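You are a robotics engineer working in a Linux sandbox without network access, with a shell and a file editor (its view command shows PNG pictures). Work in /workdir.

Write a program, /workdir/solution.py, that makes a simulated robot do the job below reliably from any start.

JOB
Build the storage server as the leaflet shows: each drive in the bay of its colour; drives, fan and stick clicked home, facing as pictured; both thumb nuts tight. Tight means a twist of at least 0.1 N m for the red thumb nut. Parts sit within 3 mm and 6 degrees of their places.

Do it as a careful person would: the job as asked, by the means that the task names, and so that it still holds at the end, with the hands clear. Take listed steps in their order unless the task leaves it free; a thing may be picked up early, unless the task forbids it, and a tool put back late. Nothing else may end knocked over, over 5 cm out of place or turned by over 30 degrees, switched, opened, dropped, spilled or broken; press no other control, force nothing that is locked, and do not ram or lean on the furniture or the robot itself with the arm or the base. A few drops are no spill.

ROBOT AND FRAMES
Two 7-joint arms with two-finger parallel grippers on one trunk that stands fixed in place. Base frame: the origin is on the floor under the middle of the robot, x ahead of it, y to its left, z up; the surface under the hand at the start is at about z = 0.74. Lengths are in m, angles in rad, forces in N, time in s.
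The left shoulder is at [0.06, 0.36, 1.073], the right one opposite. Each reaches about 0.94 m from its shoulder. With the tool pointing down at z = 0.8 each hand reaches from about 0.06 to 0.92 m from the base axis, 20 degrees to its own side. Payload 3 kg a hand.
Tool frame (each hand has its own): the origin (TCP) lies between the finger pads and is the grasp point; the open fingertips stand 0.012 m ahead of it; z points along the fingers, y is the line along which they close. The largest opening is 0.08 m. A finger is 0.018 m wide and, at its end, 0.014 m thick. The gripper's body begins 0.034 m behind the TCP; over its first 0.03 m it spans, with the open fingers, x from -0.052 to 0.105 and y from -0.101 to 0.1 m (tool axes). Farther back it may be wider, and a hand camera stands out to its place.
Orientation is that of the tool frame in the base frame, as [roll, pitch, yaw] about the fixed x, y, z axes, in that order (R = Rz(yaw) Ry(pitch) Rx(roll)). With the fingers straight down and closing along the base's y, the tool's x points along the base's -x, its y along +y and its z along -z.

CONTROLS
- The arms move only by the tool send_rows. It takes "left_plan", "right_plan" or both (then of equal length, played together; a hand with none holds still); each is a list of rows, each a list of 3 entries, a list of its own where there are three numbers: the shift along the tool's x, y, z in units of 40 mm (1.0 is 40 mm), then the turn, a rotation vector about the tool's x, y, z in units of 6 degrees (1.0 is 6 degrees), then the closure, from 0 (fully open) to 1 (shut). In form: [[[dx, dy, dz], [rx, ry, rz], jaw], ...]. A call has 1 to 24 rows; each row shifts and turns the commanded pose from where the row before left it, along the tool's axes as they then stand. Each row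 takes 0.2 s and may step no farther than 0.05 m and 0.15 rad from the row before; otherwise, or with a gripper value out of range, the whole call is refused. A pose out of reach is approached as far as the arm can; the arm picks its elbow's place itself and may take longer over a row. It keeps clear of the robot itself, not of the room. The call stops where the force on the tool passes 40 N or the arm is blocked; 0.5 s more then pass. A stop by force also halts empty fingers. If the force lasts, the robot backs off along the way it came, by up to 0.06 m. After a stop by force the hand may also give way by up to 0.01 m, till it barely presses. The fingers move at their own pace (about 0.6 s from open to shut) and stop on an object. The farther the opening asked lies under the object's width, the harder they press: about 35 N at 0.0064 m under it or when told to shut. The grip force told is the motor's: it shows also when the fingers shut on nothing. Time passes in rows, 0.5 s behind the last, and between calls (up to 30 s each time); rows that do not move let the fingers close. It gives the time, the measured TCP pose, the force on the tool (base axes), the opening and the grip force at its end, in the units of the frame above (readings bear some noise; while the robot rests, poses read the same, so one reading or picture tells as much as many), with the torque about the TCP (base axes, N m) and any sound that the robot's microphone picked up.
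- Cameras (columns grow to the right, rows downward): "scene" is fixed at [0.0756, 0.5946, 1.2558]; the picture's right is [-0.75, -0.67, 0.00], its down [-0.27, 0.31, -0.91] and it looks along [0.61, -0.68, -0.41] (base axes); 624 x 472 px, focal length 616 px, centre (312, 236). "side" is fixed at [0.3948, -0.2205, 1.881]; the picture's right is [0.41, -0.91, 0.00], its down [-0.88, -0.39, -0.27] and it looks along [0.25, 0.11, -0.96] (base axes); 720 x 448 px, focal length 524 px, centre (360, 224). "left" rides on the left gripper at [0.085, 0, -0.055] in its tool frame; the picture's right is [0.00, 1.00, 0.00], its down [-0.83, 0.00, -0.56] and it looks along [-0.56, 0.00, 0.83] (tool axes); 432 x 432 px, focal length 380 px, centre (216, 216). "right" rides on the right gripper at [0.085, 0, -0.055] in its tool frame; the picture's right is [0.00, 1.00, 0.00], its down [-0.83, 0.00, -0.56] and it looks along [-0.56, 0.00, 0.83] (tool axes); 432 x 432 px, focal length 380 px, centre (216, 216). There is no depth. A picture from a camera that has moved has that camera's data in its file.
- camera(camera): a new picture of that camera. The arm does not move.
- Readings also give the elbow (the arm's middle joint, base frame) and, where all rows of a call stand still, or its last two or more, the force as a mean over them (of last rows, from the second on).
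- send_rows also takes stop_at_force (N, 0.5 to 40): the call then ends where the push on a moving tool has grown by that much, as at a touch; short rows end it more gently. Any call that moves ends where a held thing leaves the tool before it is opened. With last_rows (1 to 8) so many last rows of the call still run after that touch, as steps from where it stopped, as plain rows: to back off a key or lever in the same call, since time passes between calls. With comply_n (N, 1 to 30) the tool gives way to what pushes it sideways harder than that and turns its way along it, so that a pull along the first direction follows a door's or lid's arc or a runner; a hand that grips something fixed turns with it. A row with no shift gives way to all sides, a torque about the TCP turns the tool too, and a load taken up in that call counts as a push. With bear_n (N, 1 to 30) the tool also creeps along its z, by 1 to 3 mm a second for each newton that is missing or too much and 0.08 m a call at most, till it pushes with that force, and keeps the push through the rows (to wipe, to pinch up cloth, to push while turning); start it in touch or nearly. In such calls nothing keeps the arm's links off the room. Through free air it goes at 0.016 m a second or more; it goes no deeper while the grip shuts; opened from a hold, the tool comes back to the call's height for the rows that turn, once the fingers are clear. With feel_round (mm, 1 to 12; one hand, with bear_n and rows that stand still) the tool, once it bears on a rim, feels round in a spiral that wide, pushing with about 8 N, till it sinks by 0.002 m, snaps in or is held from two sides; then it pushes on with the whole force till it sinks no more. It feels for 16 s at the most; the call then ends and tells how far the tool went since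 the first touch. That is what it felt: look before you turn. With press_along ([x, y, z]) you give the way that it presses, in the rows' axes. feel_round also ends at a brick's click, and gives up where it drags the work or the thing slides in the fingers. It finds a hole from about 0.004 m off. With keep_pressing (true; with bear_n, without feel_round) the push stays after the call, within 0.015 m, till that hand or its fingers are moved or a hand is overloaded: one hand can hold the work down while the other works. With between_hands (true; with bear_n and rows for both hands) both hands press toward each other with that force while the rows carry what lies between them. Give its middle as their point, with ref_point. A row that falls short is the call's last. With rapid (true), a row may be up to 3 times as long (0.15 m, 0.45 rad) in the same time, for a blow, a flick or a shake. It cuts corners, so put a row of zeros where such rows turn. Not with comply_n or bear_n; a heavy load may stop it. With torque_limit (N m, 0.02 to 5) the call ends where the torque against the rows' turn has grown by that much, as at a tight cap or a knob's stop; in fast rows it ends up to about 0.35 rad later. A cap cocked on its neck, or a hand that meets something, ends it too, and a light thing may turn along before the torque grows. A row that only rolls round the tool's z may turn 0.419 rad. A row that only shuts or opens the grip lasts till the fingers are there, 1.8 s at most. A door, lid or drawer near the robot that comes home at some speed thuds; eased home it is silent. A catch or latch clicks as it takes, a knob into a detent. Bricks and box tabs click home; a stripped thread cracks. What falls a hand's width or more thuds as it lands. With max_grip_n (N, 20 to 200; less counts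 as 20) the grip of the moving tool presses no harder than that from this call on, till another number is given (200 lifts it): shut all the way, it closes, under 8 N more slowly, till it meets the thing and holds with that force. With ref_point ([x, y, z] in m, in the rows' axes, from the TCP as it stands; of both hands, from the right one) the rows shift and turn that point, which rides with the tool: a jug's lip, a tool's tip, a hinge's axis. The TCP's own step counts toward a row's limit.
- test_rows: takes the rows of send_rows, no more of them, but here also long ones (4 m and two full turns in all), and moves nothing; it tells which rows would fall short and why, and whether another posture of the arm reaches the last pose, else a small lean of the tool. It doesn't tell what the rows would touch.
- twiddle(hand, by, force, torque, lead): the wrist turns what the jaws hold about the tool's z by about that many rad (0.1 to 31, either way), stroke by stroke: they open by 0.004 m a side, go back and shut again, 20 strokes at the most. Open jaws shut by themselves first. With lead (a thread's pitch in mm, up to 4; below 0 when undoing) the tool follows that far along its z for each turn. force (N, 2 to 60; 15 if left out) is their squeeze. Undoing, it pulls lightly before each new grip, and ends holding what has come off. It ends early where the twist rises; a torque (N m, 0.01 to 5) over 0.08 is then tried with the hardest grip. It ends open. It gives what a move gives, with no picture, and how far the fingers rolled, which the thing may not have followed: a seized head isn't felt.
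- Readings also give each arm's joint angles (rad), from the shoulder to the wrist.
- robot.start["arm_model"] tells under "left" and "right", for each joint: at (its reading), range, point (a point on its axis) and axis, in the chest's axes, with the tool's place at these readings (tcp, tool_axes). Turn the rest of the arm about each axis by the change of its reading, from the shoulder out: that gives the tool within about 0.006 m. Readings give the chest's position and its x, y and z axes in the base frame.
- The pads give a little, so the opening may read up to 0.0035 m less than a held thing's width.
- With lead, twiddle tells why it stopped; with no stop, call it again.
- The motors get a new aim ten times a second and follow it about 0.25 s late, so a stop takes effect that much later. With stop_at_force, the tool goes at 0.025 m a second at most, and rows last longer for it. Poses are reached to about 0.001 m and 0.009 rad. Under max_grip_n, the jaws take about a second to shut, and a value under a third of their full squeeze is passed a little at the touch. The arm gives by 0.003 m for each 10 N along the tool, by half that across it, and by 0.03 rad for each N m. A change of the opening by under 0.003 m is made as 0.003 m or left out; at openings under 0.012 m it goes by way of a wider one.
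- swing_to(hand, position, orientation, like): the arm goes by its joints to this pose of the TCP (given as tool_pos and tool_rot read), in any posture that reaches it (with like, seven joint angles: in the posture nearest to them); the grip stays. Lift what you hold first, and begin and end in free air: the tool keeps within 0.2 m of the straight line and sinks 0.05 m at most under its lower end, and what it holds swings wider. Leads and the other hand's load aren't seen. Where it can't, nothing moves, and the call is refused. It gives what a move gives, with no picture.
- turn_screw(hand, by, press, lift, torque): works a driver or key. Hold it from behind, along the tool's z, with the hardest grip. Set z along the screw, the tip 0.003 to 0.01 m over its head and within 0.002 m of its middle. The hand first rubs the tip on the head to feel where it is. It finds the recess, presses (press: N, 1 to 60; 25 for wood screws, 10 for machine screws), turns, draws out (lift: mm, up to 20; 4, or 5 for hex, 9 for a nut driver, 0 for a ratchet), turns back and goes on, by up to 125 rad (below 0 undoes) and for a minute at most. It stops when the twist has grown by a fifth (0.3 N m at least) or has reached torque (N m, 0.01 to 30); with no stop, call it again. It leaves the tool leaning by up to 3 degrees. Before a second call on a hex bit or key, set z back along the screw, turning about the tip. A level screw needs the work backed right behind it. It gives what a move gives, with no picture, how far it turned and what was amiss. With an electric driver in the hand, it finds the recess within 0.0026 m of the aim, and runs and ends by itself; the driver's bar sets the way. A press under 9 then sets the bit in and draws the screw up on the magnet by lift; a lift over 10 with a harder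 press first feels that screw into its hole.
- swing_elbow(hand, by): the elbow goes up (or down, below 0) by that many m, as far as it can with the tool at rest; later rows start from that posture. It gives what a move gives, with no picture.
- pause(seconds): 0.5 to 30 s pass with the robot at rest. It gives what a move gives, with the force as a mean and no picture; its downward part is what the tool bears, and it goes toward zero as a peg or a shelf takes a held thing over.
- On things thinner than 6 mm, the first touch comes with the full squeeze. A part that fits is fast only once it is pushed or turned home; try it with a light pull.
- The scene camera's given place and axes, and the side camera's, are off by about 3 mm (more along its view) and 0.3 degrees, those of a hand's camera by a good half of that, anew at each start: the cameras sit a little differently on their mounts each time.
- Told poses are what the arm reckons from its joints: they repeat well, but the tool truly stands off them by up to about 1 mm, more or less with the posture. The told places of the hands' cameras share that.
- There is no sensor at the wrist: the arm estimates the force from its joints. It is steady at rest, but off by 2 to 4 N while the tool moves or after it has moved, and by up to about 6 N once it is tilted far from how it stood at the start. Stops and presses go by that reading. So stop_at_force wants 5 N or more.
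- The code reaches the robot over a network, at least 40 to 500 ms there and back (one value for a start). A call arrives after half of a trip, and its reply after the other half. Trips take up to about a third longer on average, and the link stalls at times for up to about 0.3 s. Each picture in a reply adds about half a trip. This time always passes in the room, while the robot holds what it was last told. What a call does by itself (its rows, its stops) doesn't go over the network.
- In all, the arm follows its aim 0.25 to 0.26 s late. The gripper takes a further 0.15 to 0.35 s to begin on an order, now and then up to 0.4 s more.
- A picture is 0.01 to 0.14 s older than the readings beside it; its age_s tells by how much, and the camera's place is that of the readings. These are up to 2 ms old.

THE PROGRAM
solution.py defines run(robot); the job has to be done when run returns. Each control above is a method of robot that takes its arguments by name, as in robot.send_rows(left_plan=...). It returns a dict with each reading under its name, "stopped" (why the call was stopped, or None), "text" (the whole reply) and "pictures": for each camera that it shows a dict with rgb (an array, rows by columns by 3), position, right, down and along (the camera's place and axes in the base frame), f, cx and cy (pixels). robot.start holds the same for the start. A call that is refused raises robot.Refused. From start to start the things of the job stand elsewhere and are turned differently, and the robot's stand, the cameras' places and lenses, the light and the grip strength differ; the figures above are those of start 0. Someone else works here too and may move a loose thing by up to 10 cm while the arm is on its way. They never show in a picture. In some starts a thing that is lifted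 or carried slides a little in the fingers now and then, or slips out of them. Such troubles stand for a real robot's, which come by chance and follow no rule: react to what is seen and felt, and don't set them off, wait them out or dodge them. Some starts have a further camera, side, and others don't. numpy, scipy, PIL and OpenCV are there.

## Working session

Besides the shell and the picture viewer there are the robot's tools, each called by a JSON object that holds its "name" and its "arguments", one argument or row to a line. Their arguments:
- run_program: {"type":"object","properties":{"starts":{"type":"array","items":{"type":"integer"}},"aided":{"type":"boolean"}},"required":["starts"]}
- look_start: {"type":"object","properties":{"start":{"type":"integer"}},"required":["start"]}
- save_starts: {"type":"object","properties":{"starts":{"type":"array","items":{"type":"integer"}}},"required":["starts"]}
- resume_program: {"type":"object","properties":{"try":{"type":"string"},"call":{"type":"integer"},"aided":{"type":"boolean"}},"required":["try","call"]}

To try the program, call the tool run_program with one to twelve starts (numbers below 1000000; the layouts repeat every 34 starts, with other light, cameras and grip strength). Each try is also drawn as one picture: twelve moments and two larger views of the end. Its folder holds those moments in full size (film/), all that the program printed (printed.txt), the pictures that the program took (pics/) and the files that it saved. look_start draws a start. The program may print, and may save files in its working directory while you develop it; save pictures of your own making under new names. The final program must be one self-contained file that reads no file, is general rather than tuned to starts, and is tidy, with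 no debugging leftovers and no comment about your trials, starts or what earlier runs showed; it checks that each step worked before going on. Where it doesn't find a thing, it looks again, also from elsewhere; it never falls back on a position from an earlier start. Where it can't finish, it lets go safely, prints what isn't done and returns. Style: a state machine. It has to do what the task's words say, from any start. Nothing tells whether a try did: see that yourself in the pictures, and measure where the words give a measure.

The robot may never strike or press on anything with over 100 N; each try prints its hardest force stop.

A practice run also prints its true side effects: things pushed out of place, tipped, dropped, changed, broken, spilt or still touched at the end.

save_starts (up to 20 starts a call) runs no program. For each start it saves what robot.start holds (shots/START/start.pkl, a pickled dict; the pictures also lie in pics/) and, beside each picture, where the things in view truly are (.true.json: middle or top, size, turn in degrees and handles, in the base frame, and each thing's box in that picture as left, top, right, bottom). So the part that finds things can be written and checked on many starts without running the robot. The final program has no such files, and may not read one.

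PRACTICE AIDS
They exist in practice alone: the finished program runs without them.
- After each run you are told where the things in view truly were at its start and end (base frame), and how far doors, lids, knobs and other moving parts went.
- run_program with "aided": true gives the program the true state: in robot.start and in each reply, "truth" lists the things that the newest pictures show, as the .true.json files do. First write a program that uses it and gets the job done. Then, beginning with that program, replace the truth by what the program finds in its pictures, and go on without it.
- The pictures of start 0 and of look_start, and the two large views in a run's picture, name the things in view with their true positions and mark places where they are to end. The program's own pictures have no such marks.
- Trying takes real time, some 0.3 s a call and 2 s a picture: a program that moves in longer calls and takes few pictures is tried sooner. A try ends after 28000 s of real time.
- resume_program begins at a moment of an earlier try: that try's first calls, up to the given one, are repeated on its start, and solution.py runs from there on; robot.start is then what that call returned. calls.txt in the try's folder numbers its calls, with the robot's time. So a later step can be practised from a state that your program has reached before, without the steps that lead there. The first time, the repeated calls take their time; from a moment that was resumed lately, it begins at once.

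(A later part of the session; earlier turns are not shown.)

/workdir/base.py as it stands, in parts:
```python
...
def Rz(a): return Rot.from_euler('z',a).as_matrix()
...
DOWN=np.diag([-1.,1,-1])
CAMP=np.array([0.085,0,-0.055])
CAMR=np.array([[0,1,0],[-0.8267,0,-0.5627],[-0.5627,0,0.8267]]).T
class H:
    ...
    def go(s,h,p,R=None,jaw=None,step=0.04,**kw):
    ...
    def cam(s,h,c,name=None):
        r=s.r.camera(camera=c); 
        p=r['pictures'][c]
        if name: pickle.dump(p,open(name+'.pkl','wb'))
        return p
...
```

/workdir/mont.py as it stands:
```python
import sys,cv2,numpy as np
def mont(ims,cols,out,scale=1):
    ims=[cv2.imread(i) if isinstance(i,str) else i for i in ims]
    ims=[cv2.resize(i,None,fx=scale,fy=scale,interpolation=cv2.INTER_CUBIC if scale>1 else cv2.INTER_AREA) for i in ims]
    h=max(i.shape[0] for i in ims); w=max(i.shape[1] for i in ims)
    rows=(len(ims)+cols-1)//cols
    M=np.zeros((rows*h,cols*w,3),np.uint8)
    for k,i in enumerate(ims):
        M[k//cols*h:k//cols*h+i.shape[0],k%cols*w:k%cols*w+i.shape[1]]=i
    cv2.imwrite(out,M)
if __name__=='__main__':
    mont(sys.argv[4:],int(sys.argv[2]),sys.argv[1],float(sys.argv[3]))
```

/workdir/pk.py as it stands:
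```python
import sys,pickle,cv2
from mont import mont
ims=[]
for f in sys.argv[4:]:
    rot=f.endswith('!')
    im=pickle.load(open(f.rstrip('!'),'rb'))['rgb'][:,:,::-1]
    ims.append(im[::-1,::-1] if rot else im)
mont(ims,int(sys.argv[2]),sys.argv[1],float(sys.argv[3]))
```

{"name": "run_program", "arguments": {
  "starts": [6],
  "aided": true
}}

```text
start 6: the program ran to its end; ended at 69 s after 51 calls; force stops 0; side effects: none; picture: runs/006_start6/film.png
truly, at the start (base frame, m): server chassis middle [0.684, 0.045, 0.812], turned -90.0 degrees; dust filter middle [0.725, 0.295, 0.792], turned -90.0 degrees; clear side panel middle [0.586, -0.27, 0.795], turned -90.0 degrees; clear side panel middle [0.634, -0.27, 0.795], turned -90.0 degrees; server lid middle [0.805, -0.32, 0.754], turned -25.0 degrees; red taped drive middle [0.61, 0.261, 0.794], turned -90.0 degrees; yellow taped drive middle [0.61, 0.355, 0.794], turned -90.0 degrees; green taped drive middle [0.61, 0.214, 0.794], turned -90.0 degrees; blue taped drive middle [0.61, 0.308, 0.794], turned -90.0 degrees; server fan middle [0.788, 0.384, 0.756], turned 37.0 degrees; red thumb nut middle [0.668, -0.121, 0.747], turned 130.0 degrees; red thumb nut middle [0.828, 0.136, 0.747], turned -39.0 degrees; purple boot stick middle [0.71, 0.355, 0.765], turned -90.0 degrees
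truly, at the end (base frame, m): server chassis middle [0.684, 0.045, 0.812], turned -90.0 degrees; dust filter middle [0.725, 0.295, 0.792], turned -90.0 degrees; clear side panel middle [0.586, -0.27, 0.795], turned -90.0 degrees; clear side panel middle [0.634, -0.27, 0.795], turned -90.0 degrees; server lid middle [0.805, -0.32, 0.754], turned -25.0 degrees; red taped drive middle [0.61, 0.261, 0.794], turned -90.0 degrees; yellow taped drive middle [0.61, 0.355, 0.794], turned -90.0 degrees; green taped drive middle [0.61, 0.214, 0.794], turned -90.0 degrees; blue taped drive middle [0.61, 0.308, 0.794], turned -90.0 degrees; server fan middle [0.788, 0.384, 0.756], turned 37.0 degrees; red thumb nut middle [0.668, -0.121, 0.747], turned 130.0 degrees; red thumb nut middle [0.828, 0.136, 0.747], turned -39.0 degrees; purple boot stick middle [0.71, 0.355, 0.765], turned -90.0 degrees; leaflet middle [0.972, 0.035, 0.873], turned -85.0 degrees
, -0.164, -0.112, 2.344, -0.335, 0.504, -2.587]
left go [0.6447 0.045  0.9967] err [ 0.1 -0.6  0.2] [ 0.08  0.04 -0.06] F [-1.1, 2.6, -1.4] t 10.0
left go [0.6447 0.115  0.9067] err [-0.6  0.2 -0.2] [ 0.02 -0.02 -0.16] F [2.8, 1.1, -0.7] t 11.6
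left go [0.6447 0.045  0.8767] err [0.9 0.4 0.6] [ 0.08  0.04 -0.06] F [-0.3, 0.8, -0.7] t 12.7
left go [ 0.6447 -0.025   0.9067] err [ 0.4 -0.6 -0.8] [0.17 0.15 0.52] F [0.3, 0.4, -0.3] t 13.9
left go [0.5526 0.045  0.9588] err [0.  0.3 0.1] [-0.45 -0.46 -0.65] F [-0.2, 1.0, -1.4] t 15.5
left go [0.5995 0.1457 0.9888] err [-0.5  1.3  0.3] [0.24 0.07 0.27] F [2.0, 0.9, -2.8] t 20.5
left go [0.7357 0.045  0.974 ] err [-0.6  0.4 -0.6] [-0.37  0.13  0.05] F [1.3, 0.9, 2.1] t 23.9
left go [0.6207 0.285  0.9967] err [ 0.  -0.7  1.2] [ 0.22 -0.14  0.26] F [-0.1, 1.8, 1.2] t 26.1
left go [0.5707 0.285  0.9367] err [-0.3 -1.   0.6] [ 0.08  0.04 -0.35] F [2.4, 1.1, 0.5] t 27.2
left go [0.6807 0.285  0.9167] err [-0.5  0.9 -1.4] [-0.17  0.32  0.17] F [-0.4, 0.0, -0.9] t 28.6
left go [0.5286 0.285  0.9588] err [-0.1 -0.3  0.3] [ 0.16 -0.06  0.05] F [-1.6, 0.6, 0.2] t 30.4
left go [0.5755 0.3857 0.9588] err [-0.1 -0.1 -0.3] [-0.02 -0.07  0.  ] F [1.0, -0.5, -0.6] t 32.7
left go [0.7487 0.384  0.8667] err [ 0.4 -0.7  0.7] [-0.17  0.21  0.11] F [-1.4, -0.3, -0.5] t 35.3
left go [0.5 0.4 1.1] err [-2.6  0.3 -2. ] [ 0.2  -0.57  0.02] F [-0.1, 2.0, -0.1] t 40.2
right swing None [0.656, -0.384, -0.426, 2.522, -0.531, 0.534, -2.522]
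right go [ 0.5707 -0.27    0.9667] err [-0.1  0.8  0.1] [ 0.17  0.04 -0.4 ] F [0.8, -0.5, 0.4] t 46.0
right go [ 0.487  -0.27    0.9507] err [ 0.7 -0.6 -0.3] [-0.05 -0.17  0.15] F [2.7, -1.5, -0.6] t 47.9
right go [ 0.5485 -0.3765  0.9507] err [-2.   3.4  0.8] [ 0.21  0.24 -1.49] F [2.4, -0.9, 1.0] t 53.0
right go [ 0.7657 -0.32    0.9567] err [-49.5 -13.   -1.5] [ 2.79 -5.51 13.07] F [2.5, -0.4, 0.2] t 55.8
right go [ 0.7263 -0.4138  0.8834] err [-2.3  9.4  7.5] [-1.39  2.23 -4.07] F [2.8, -3.3, 1.2] t 57.8
right go [ 0.6807 -0.28    0.8567] err [-0.3  0.4  0.5] [ 0.22 -0.02 -0.14] F [1.1, -0.1, 0.0] t 60.4
right go [ 0.6287 -0.121   0.8967] err [-0.5 -0.2 -0.5] [ 0.26 -0.14 -0.05] F [1.3, -1.2, 0.7] t 62.2
right go [ 0.639  -0.0785  0.9888] err [ 0.5 -0.2  0.2] [-0.3  -0.16 -0.01] F [1.7, -3.7, 0.5] t 65.0
right go [ 0.6381 -0.106   0.9229] err [ 0.4  0.2 -0.3] [0.27 0.28 0.13] F [1.4, -1.9, 0.3] t 66.9
right go [ 0.5871 -0.0384  0.8467] err [-0.6 -0.5 -1.1] [-0.21  0.08 -0.12] F [1.3, -1.0, 0.2] t 68.5
```

```bash
cd /workdir; R=runs/006_start6; python3 pk.py tmp/a.png 2 2 $R/{c_top,c_top1,c_top2,c_top3}.pkl;  python3 pk.py tmp/b.png 2 2 $R/{c_ob,c_ob2,c_r,post}.pkl; python3 pk.py tmp/c.png 2 2 $R/{r_top,r_ob2,fan,usb}.pkl; python3 pk.py tmp/d.png 2 2 $R/{p_top,p_ob2,l_ob,nut}.pkl
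```

```text
(no output)
```

View /workdir/tmp/a.png

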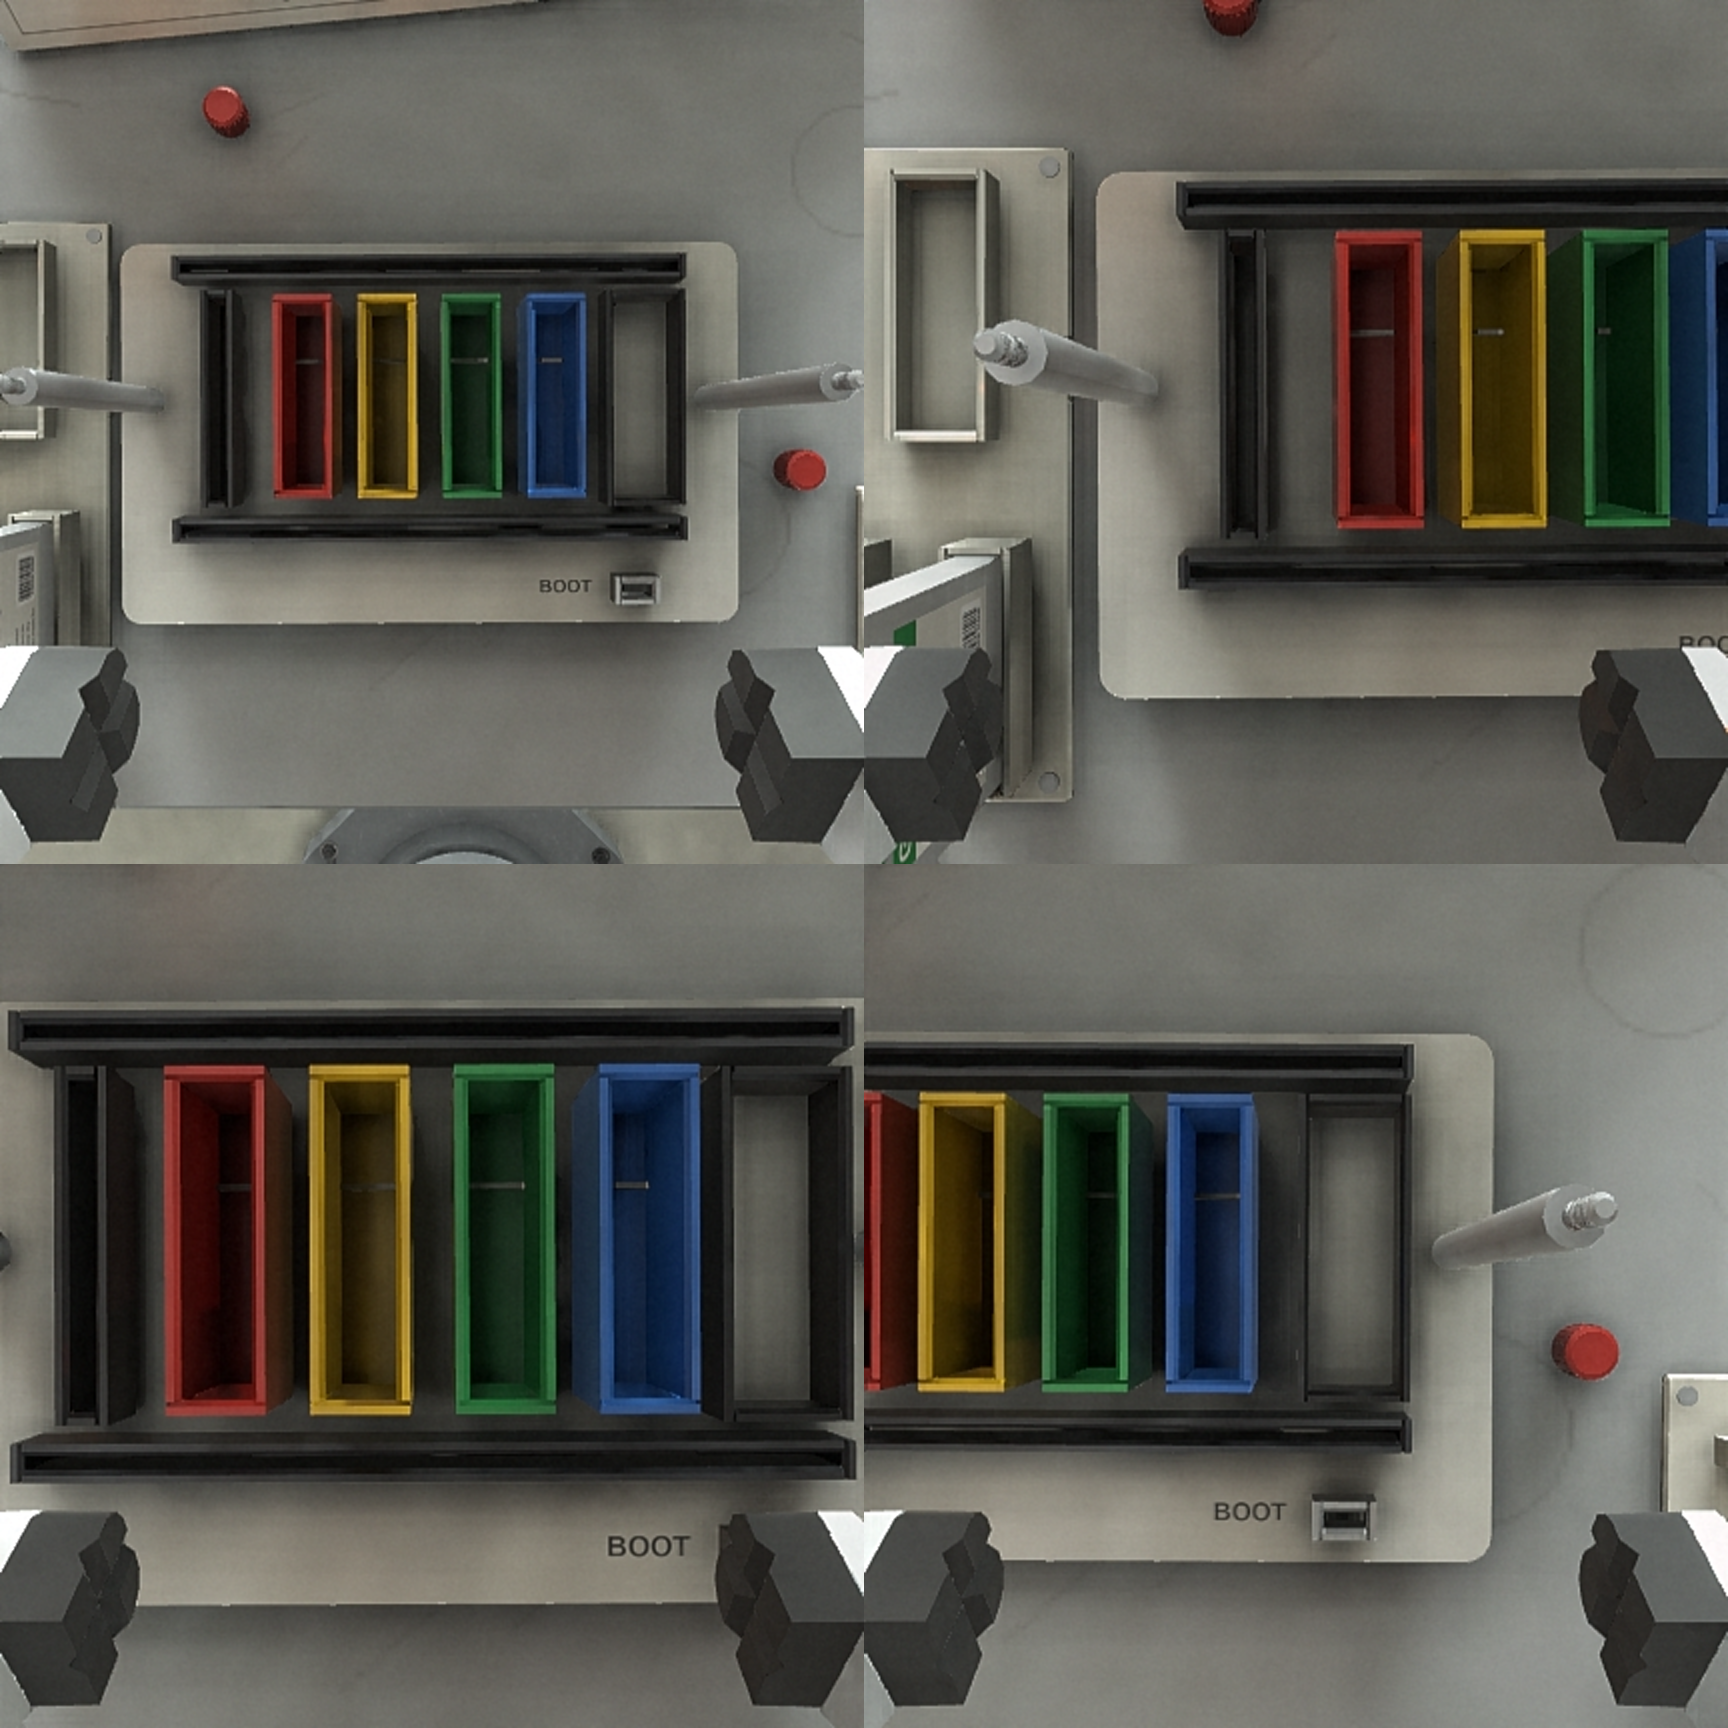

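View /workdir/tmp/b.png

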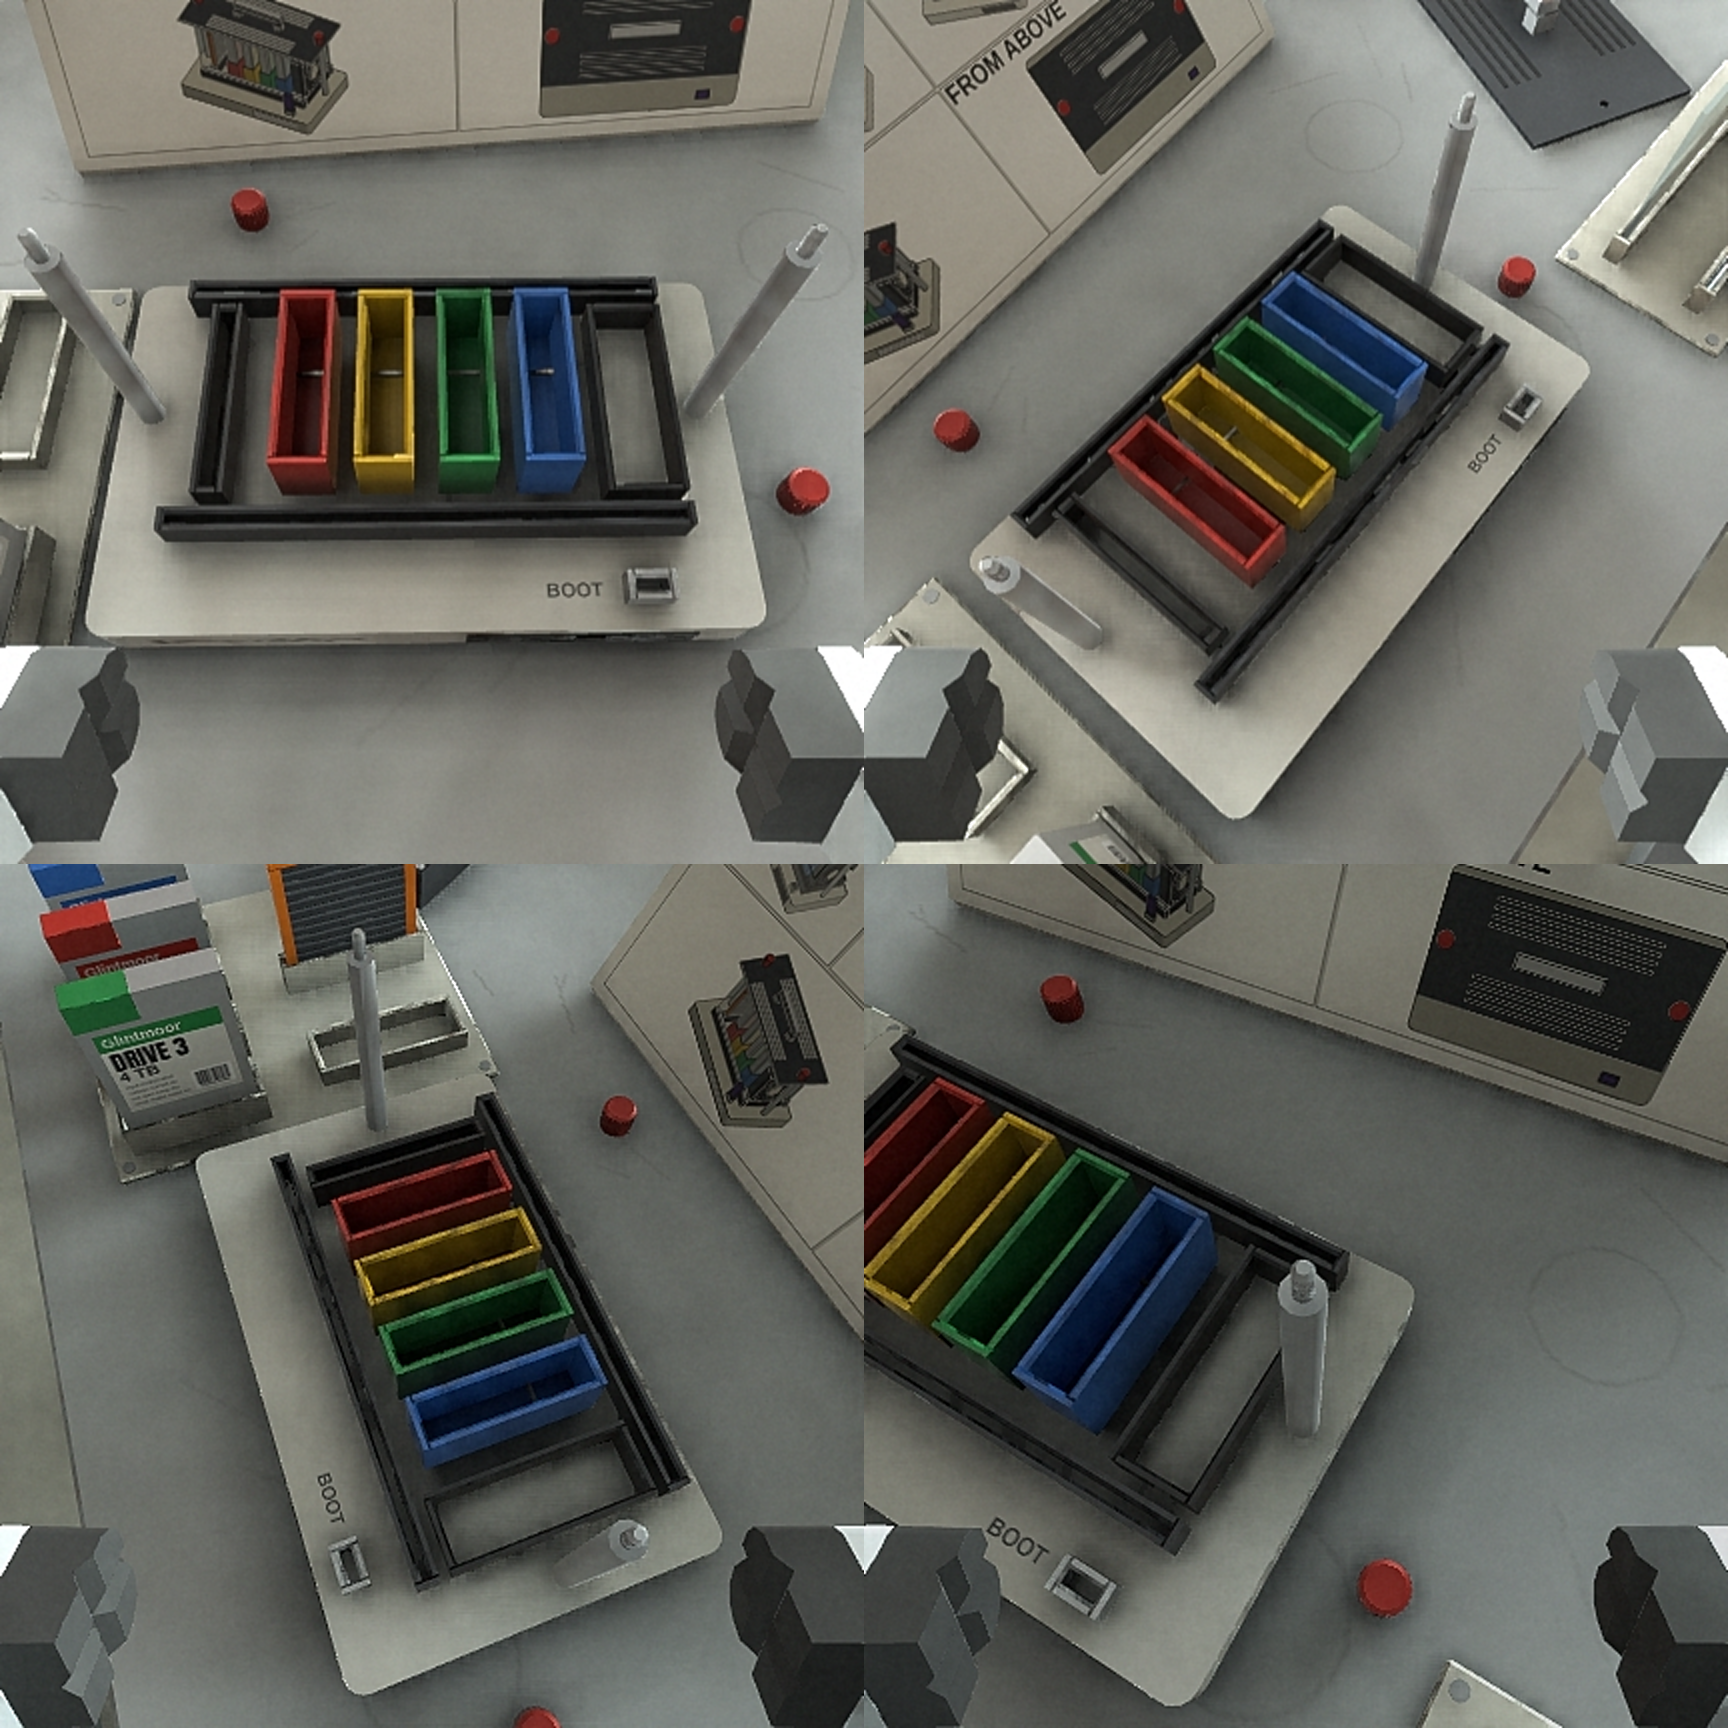

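View /workdir/tmp/c.png

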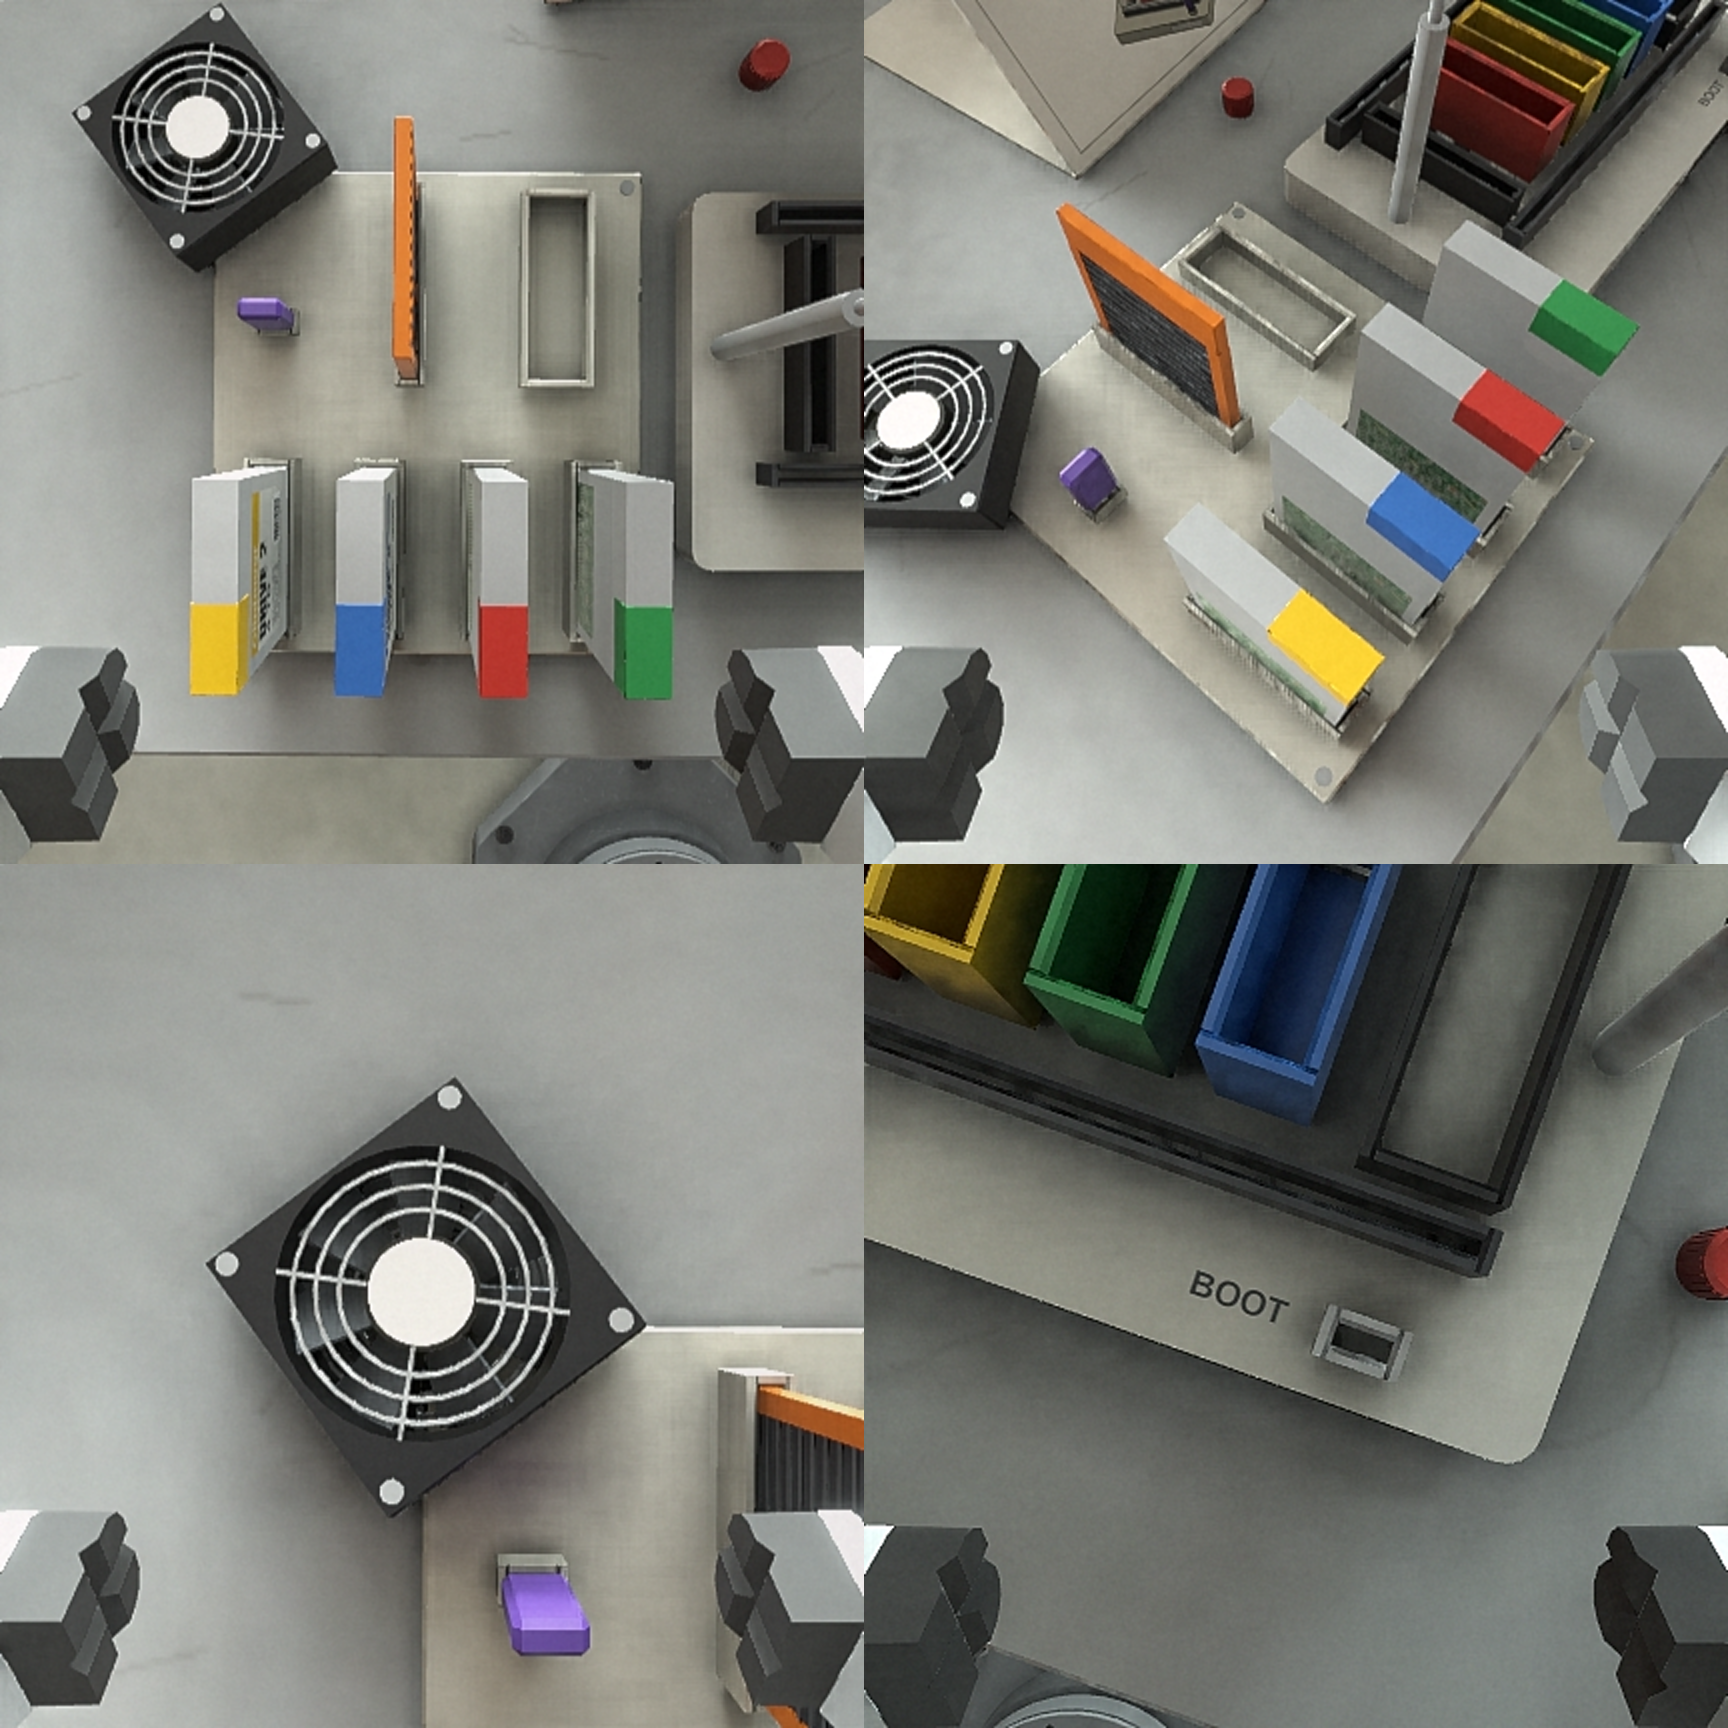

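View /workdir/tmp/d.png

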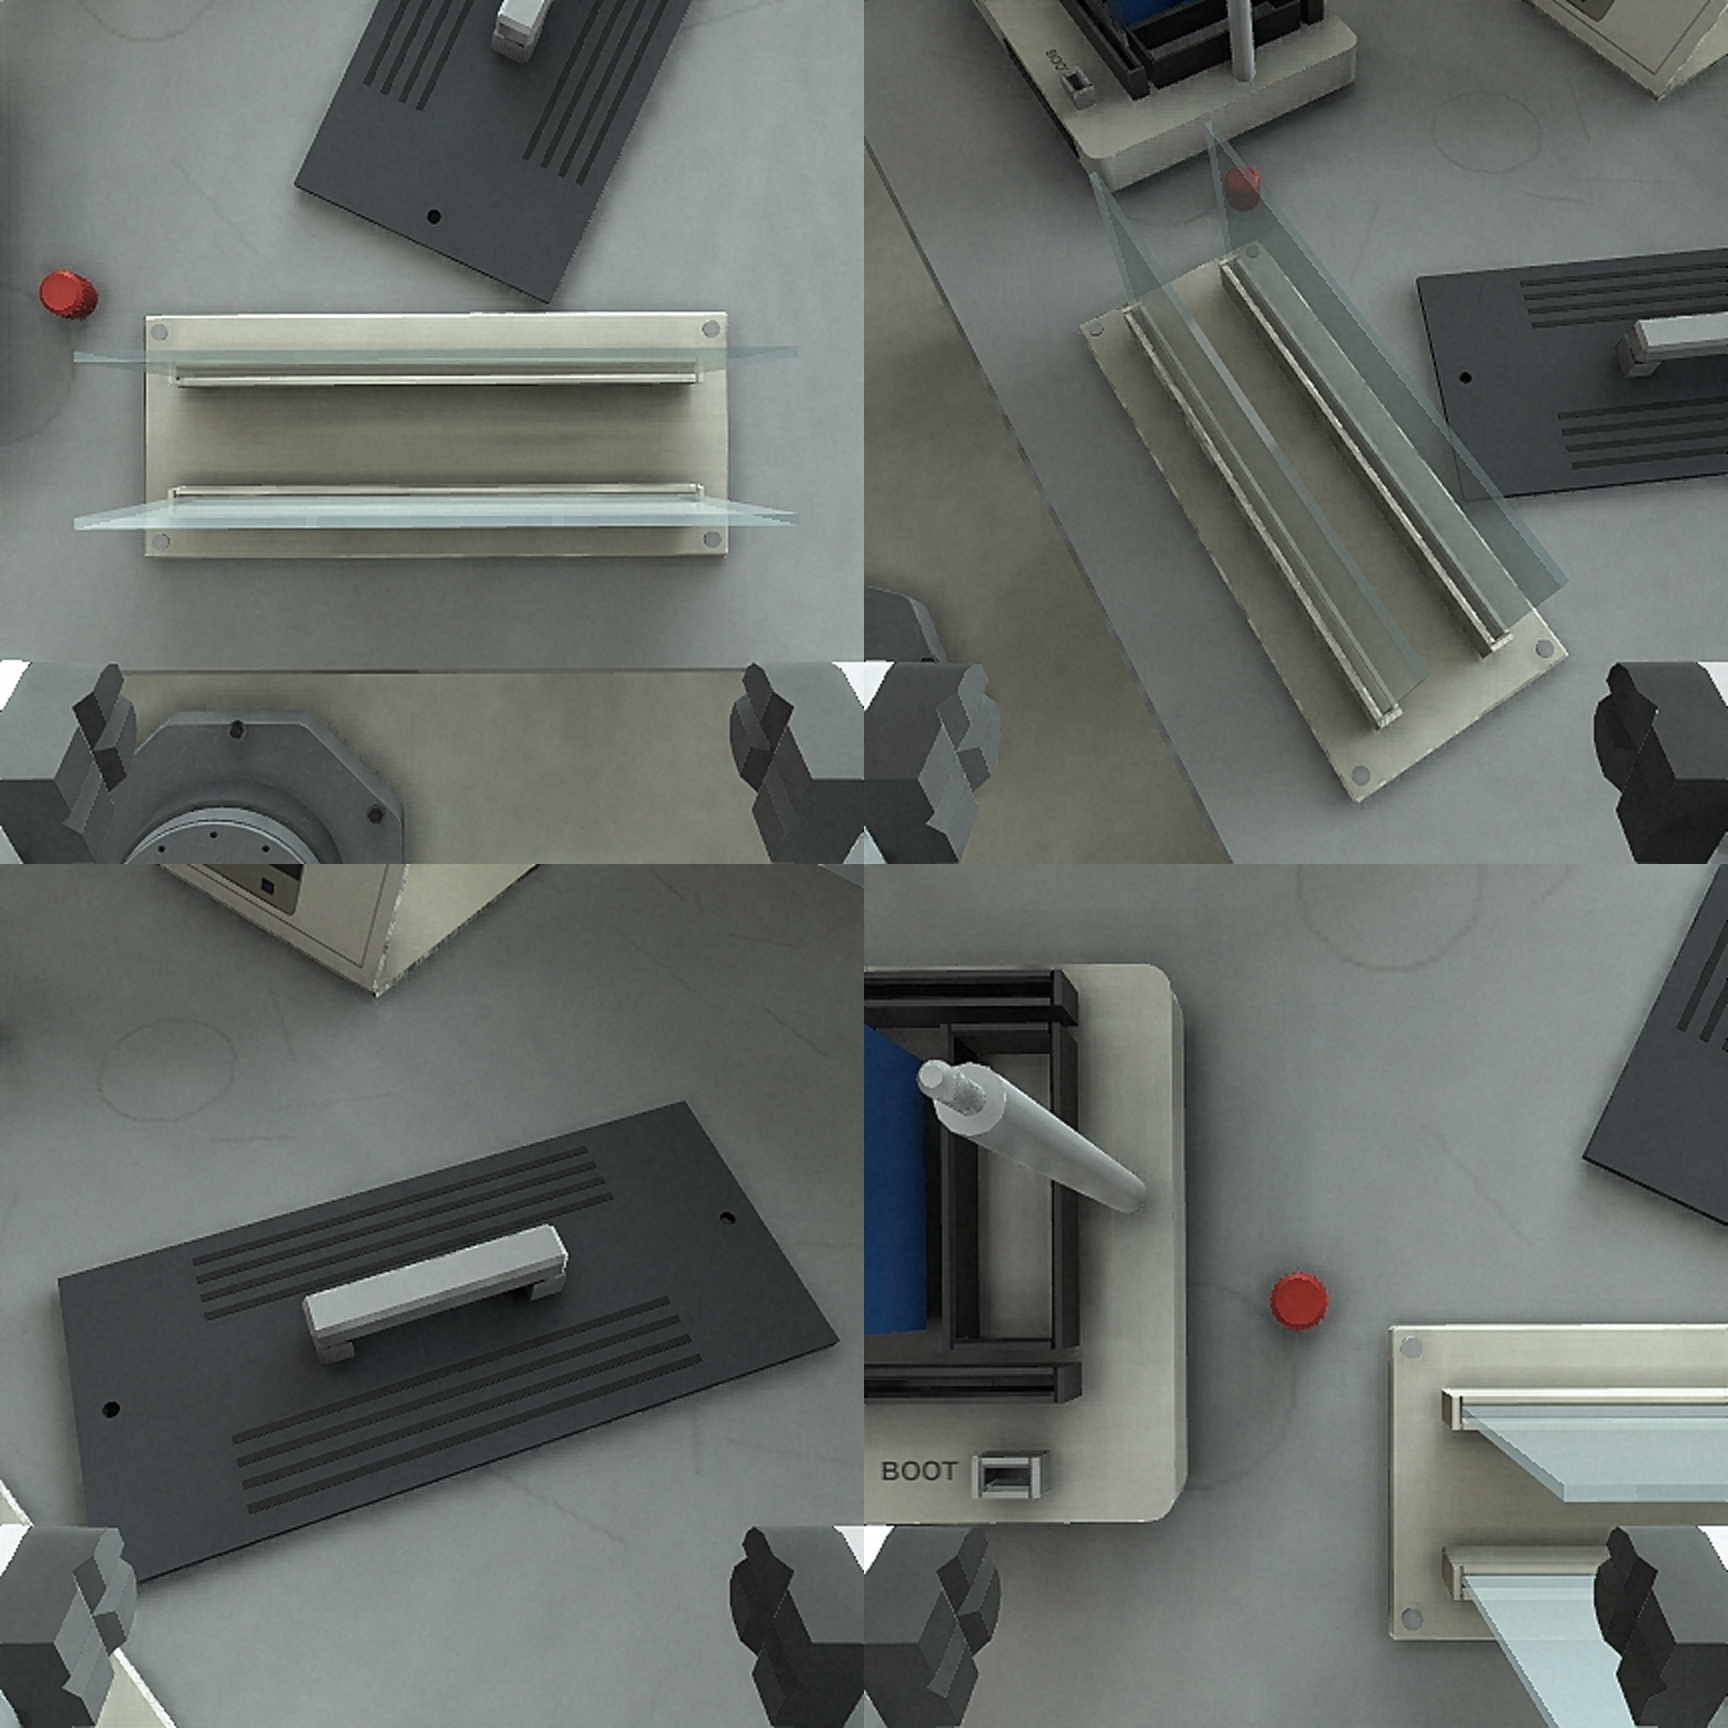

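```bash
cd /workdir; cat >> base.py <<'E'
def swing(h,arm,p,R,like=None):
    kw={'like':like} if like is not None else {}
    try:
        h.last=h.r.swing_to(hand=arm,position=np.array(p).tolist(),orientation=Rot.from_matrix(R).as_euler('xyz').tolist(),**kw)
        print(arm,'swing',h.last['stopped'],h.last[arm+'_joint angles'])
    except h.r.Refused as e: print('refused',e)
def viewpose(target,az,el,dist):
    a=np.radians(az); e=np.radians(el)
    along=np.array([np.cos(a)*np.cos(e),np.sin(a)*np.cos(e),-np.sin(e)])
    right=np.array([np.sin(a),-np.cos(a),0]); down=np.cross(along,right)
    R=np.array([right,down,along]).T@CAMR.T
    return np.array(target)-along*dist-R@CAMP,R
def view(h,arm,name,target,az,el,dist):
    p,R=viewpose(target,az,el,dist)
    h.go(arm,p,R); h.cam(arm,arm,name)
def grip(h,arm,jaw,n=4,**kw):
    h.jaw[arm]=jaw
    h.last=h.r.send_rows(**{arm+'_plan':[[[0,0,0],[0,0,0],jaw]]*n},**kw)
    print('grip',jaw,h.last[arm+'_finger_gap'],h.last[arm+'_finger_force'],h.last[arm+'_force'],h.last['stopped'],h.last['t'])
def truth(h,name,cam='scene'):
    r=h.r.camera(camera=cam)
    T=[t for t in r['truth'] if name in t['name']]
    for t in T: print('TRUTH',t['name'],t['centre'],t['yaw'],t['tilt'])
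    return T
E
cat > ex3.py <<'E'
def run(robot):
    h=H(robot)
    print(robot.start['truth'][0])
    c=np.array([0.634,0.341,0.752]); R=Rz(np.radians(143-180))@DOWN
    h.go('left',c+[0,0,0.15],R)
    h.cam('left','left','f0')
    h.go('left',c+[0,0,0.032],R)
    h.go('left',c+[0,0,0.032],R)
    h.cam('left','left','f1')
    h.go('left',c+[0,0,0.005],R,step=0.003,stop_at_force=10)
    print(h.last['text'])
    h.cam('left','left','f2')
    h.go('left',c+[0,0,0.005],R,step=0.003,stop_at_force=25)
    print(h.last['left_finger_gap'])
    h.cam('left','left','f3')
    truth(h,'fan','left')
    h.go('left',c+[0,0,0.05],R)
    truth(h,'fan','left')
    R=Rz(np.radians(143-180+45))@DOWN
    for off in (0.0285,):
        q=c+R[:,0]*off
        h.go('left',q+[0,0,0.05],R)
        h.go('left',q+[0,0,0.004],R,step=0.005,stop_at_force=10)
        h.cam('left','left','f4')
        grip(h,'left',1,8,max_grip_n=20)
        h.cam('left','left','f5')
        h.go('left',q+[0,0,0.05],R,step=0.01)
        print(h.last['text'])
        truth(h,'fan','left')
E
cat base.py ex3.py > solution.py
```

```text
(no output)
```

{"name": "run_program", "arguments": {
  "starts": [13],
  "aided": true
}}

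```text
start 13: the program ran to its end; ended at 22 s after 19 calls; force stops 5, the hardest at 198 N; side effects: none; picture: runs/007_start13/film.png
truly, at the start (base frame, m): server chassis middle [0.759, -0.088, 0.812], turned -100.0 degrees; dust filter middle [0.725, 0.195, 0.792], turned -90.0 degrees; clear side panel middle [0.586, -0.37, 0.795], turned -90.0 degrees; clear side panel middle [0.634, -0.37, 0.795], turned -90.0 degrees; server lid middle [0.871, -0.4, 0.754], turned 0.0 degrees; red taped drive middle [0.61, 0.161, 0.794], turned -90.0 degrees; yellow taped drive middle [0.61, 0.255, 0.794], turned -90.0 degrees; green taped drive middle [0.61, 0.114, 0.794], turned -90.0 degrees; blue taped drive middle [0.61, 0.208, 0.794], turned -90.0 degrees; server fan middle [0.634, 0.341, 0.752], turned 143.0 degrees; red thumb nut middle [0.827, 0.1, 0.747], turned 107.0 degrees; red thumb nut middle [0.581, -0.138, 0.747], turned -171.0 degrees; purple boot stick middle [0.71, 0.255, 0.765], turned -90.0 degrees
truly, at the end (base frame, m): server chassis middle [0.759, -0.088, 0.812], turned -100.0 degrees; dust filter middle [0.725, 0.195, 0.792], turned -90.0 degrees; clear side panel middle [0.586, -0.37, 0.795], turned -90.0 degrees; clear side panel middle [0.634, -0.37, 0.795], turned -90.0 degrees; server lid middle [0.871, -0.4, 0.754], turned 0.0 degrees; red taped drive middle [0.61, 0.161, 0.794], turned -90.0 degrees; yellow taped drive middle [0.61, 0.255, 0.794], turned -90.0 degrees; green taped drive middle [0.61, 0.114, 0.794], turned -90.0 degrees; blue taped drive middle [0.61, 0.208, 0.794], turned -90.0 degrees; server fan middle [0.634, 0.341, 0.752], turned 143.0 degrees; red thumb nut middle [0.827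, 0.1, 0.747], turned 107.0 degrees; red thumb nut middle [0.581, -0.138, 0.747], turned -171.0 degrees; purple boot stick middle [0.71, 0.255, 0.765], turned -90.0 degrees

stopped in row 3 (left hand): the force on the tool changed by as much as was asked; the commanded pose now lies on the row's line, as far along as the tool got
stopped stopped in row 6 (left hand): the force on the tool changed by as much as was asked; the commanded pose now lies on the row's line, as far along as the tool got
left go [0.634 0.341 0.757] err [ 3.1 -1.8 45.5] [-4.63  1.18 -1.21] F [-3.1, 1.1, 0.2] t 9.2
0.0801
TRUTH server fan [0.634, 0.341, 0.752] 143.0 90
left go [0.634 0.341 0.802] err [1.6 0.  5.9] [-1.05  0.29  0.12] F [-1.9, 2.2, 9.5] t 10.8
TRUTH server fan [0.634, 0.341, 0.752] 143.0 90
stopped stopped in row 4 (left hand): the force on the tool passed its limit at 40 N (the readings are from after the stop); the commanded pose is now the measured one
left go [0.6058 0.337  0.802 ] err [18.3  1.9  5.4] [ -2.38  -0.92 -31.03] F [-1.9, -1.1, -0.1] t 12.7
stopped stopped in row 2 (left hand): the force on the tool passed its limit at 40 N (the readings are from after the stop); the commanded pose is now the measured one
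left go [0.6058 0.337  0.756 ] err [18.1  3.3 51.1] [ -2.12  -0.78 -30.74] F [-1.6, 1.5, 1.3] t 13.8
grip 1 0.0007 0.0 [-1.7, 1.4, 1.4] None 19.3
stopped stopped in row 4 (left hand): the force on the tool passed its limit at 40 N (the readings are from after the stop); the commanded pose is now the measured one
left go [0.6058 0.337  0.802 ] err [8.5 1.5 5.5] [ -1.81  -0.69 -15.72] F [-1.1, 0.5, -0.3] t 21.2
t: 21.2
left_tool_pos: [0.6143, 0.3385, 0.8075]
left_tool_rot: [-3.11, 0.012, 3.007]
left_force: [-1.1, 0.5, -0.3]
left_moment: [-0.03, -0.21, -0.06]
left_finger_gap: 0.0007
left_finger_force: 0.1
left_joint angles: [0.084, 0.469, -0.044, 2.197, 0.117, 0.468, -0.194]
left_elbow: [0.2762, 0.346, 1.3181]
right_tool_pos: [0.6158, -0.2786, 1.0779]
right_tool_rot: [3.142, 0.0, -3.141]
right_force: [0.5, -0.2, 1.8]
right_moment: [-0.03, 0.06, -0.04]
right_finger_gap: 0.0801
right_finger_force: 0.0
right_joint angles: [0.079, 0.037, 0.068, 2.005, -0.003, 1.1, 0.147]
right_elbow: [0.1529, -0.347, 1.386]
left joints allow a turn about the tool's z of: [4.189, -2.793]
chest position: [-0.0, -0.0, 1.0731]
chest axes: [[1.0, 0.0, -0.0001], [0.0, 1.0, 0.0001], [0.0001, -0.0001, 1.0]]
stops so far: 5, the hardest at 198 N
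stopped in row 4 (left hand): the force on the tool passed its limit at 40 N (the readings are from after the stop); the commanded pose is now the measured one
TRUTH server fan [0.634, 0.341, 0.752] 143.0 90
```

```bash
cd /workdir; sed -i 's/\[0.634,0.341,0.752\]/[0.841,0.346,0.752]/; s/143-180/177-180/g' ex3.py; cat base.py ex3.py > solution.py
```

```text
(no output)
```

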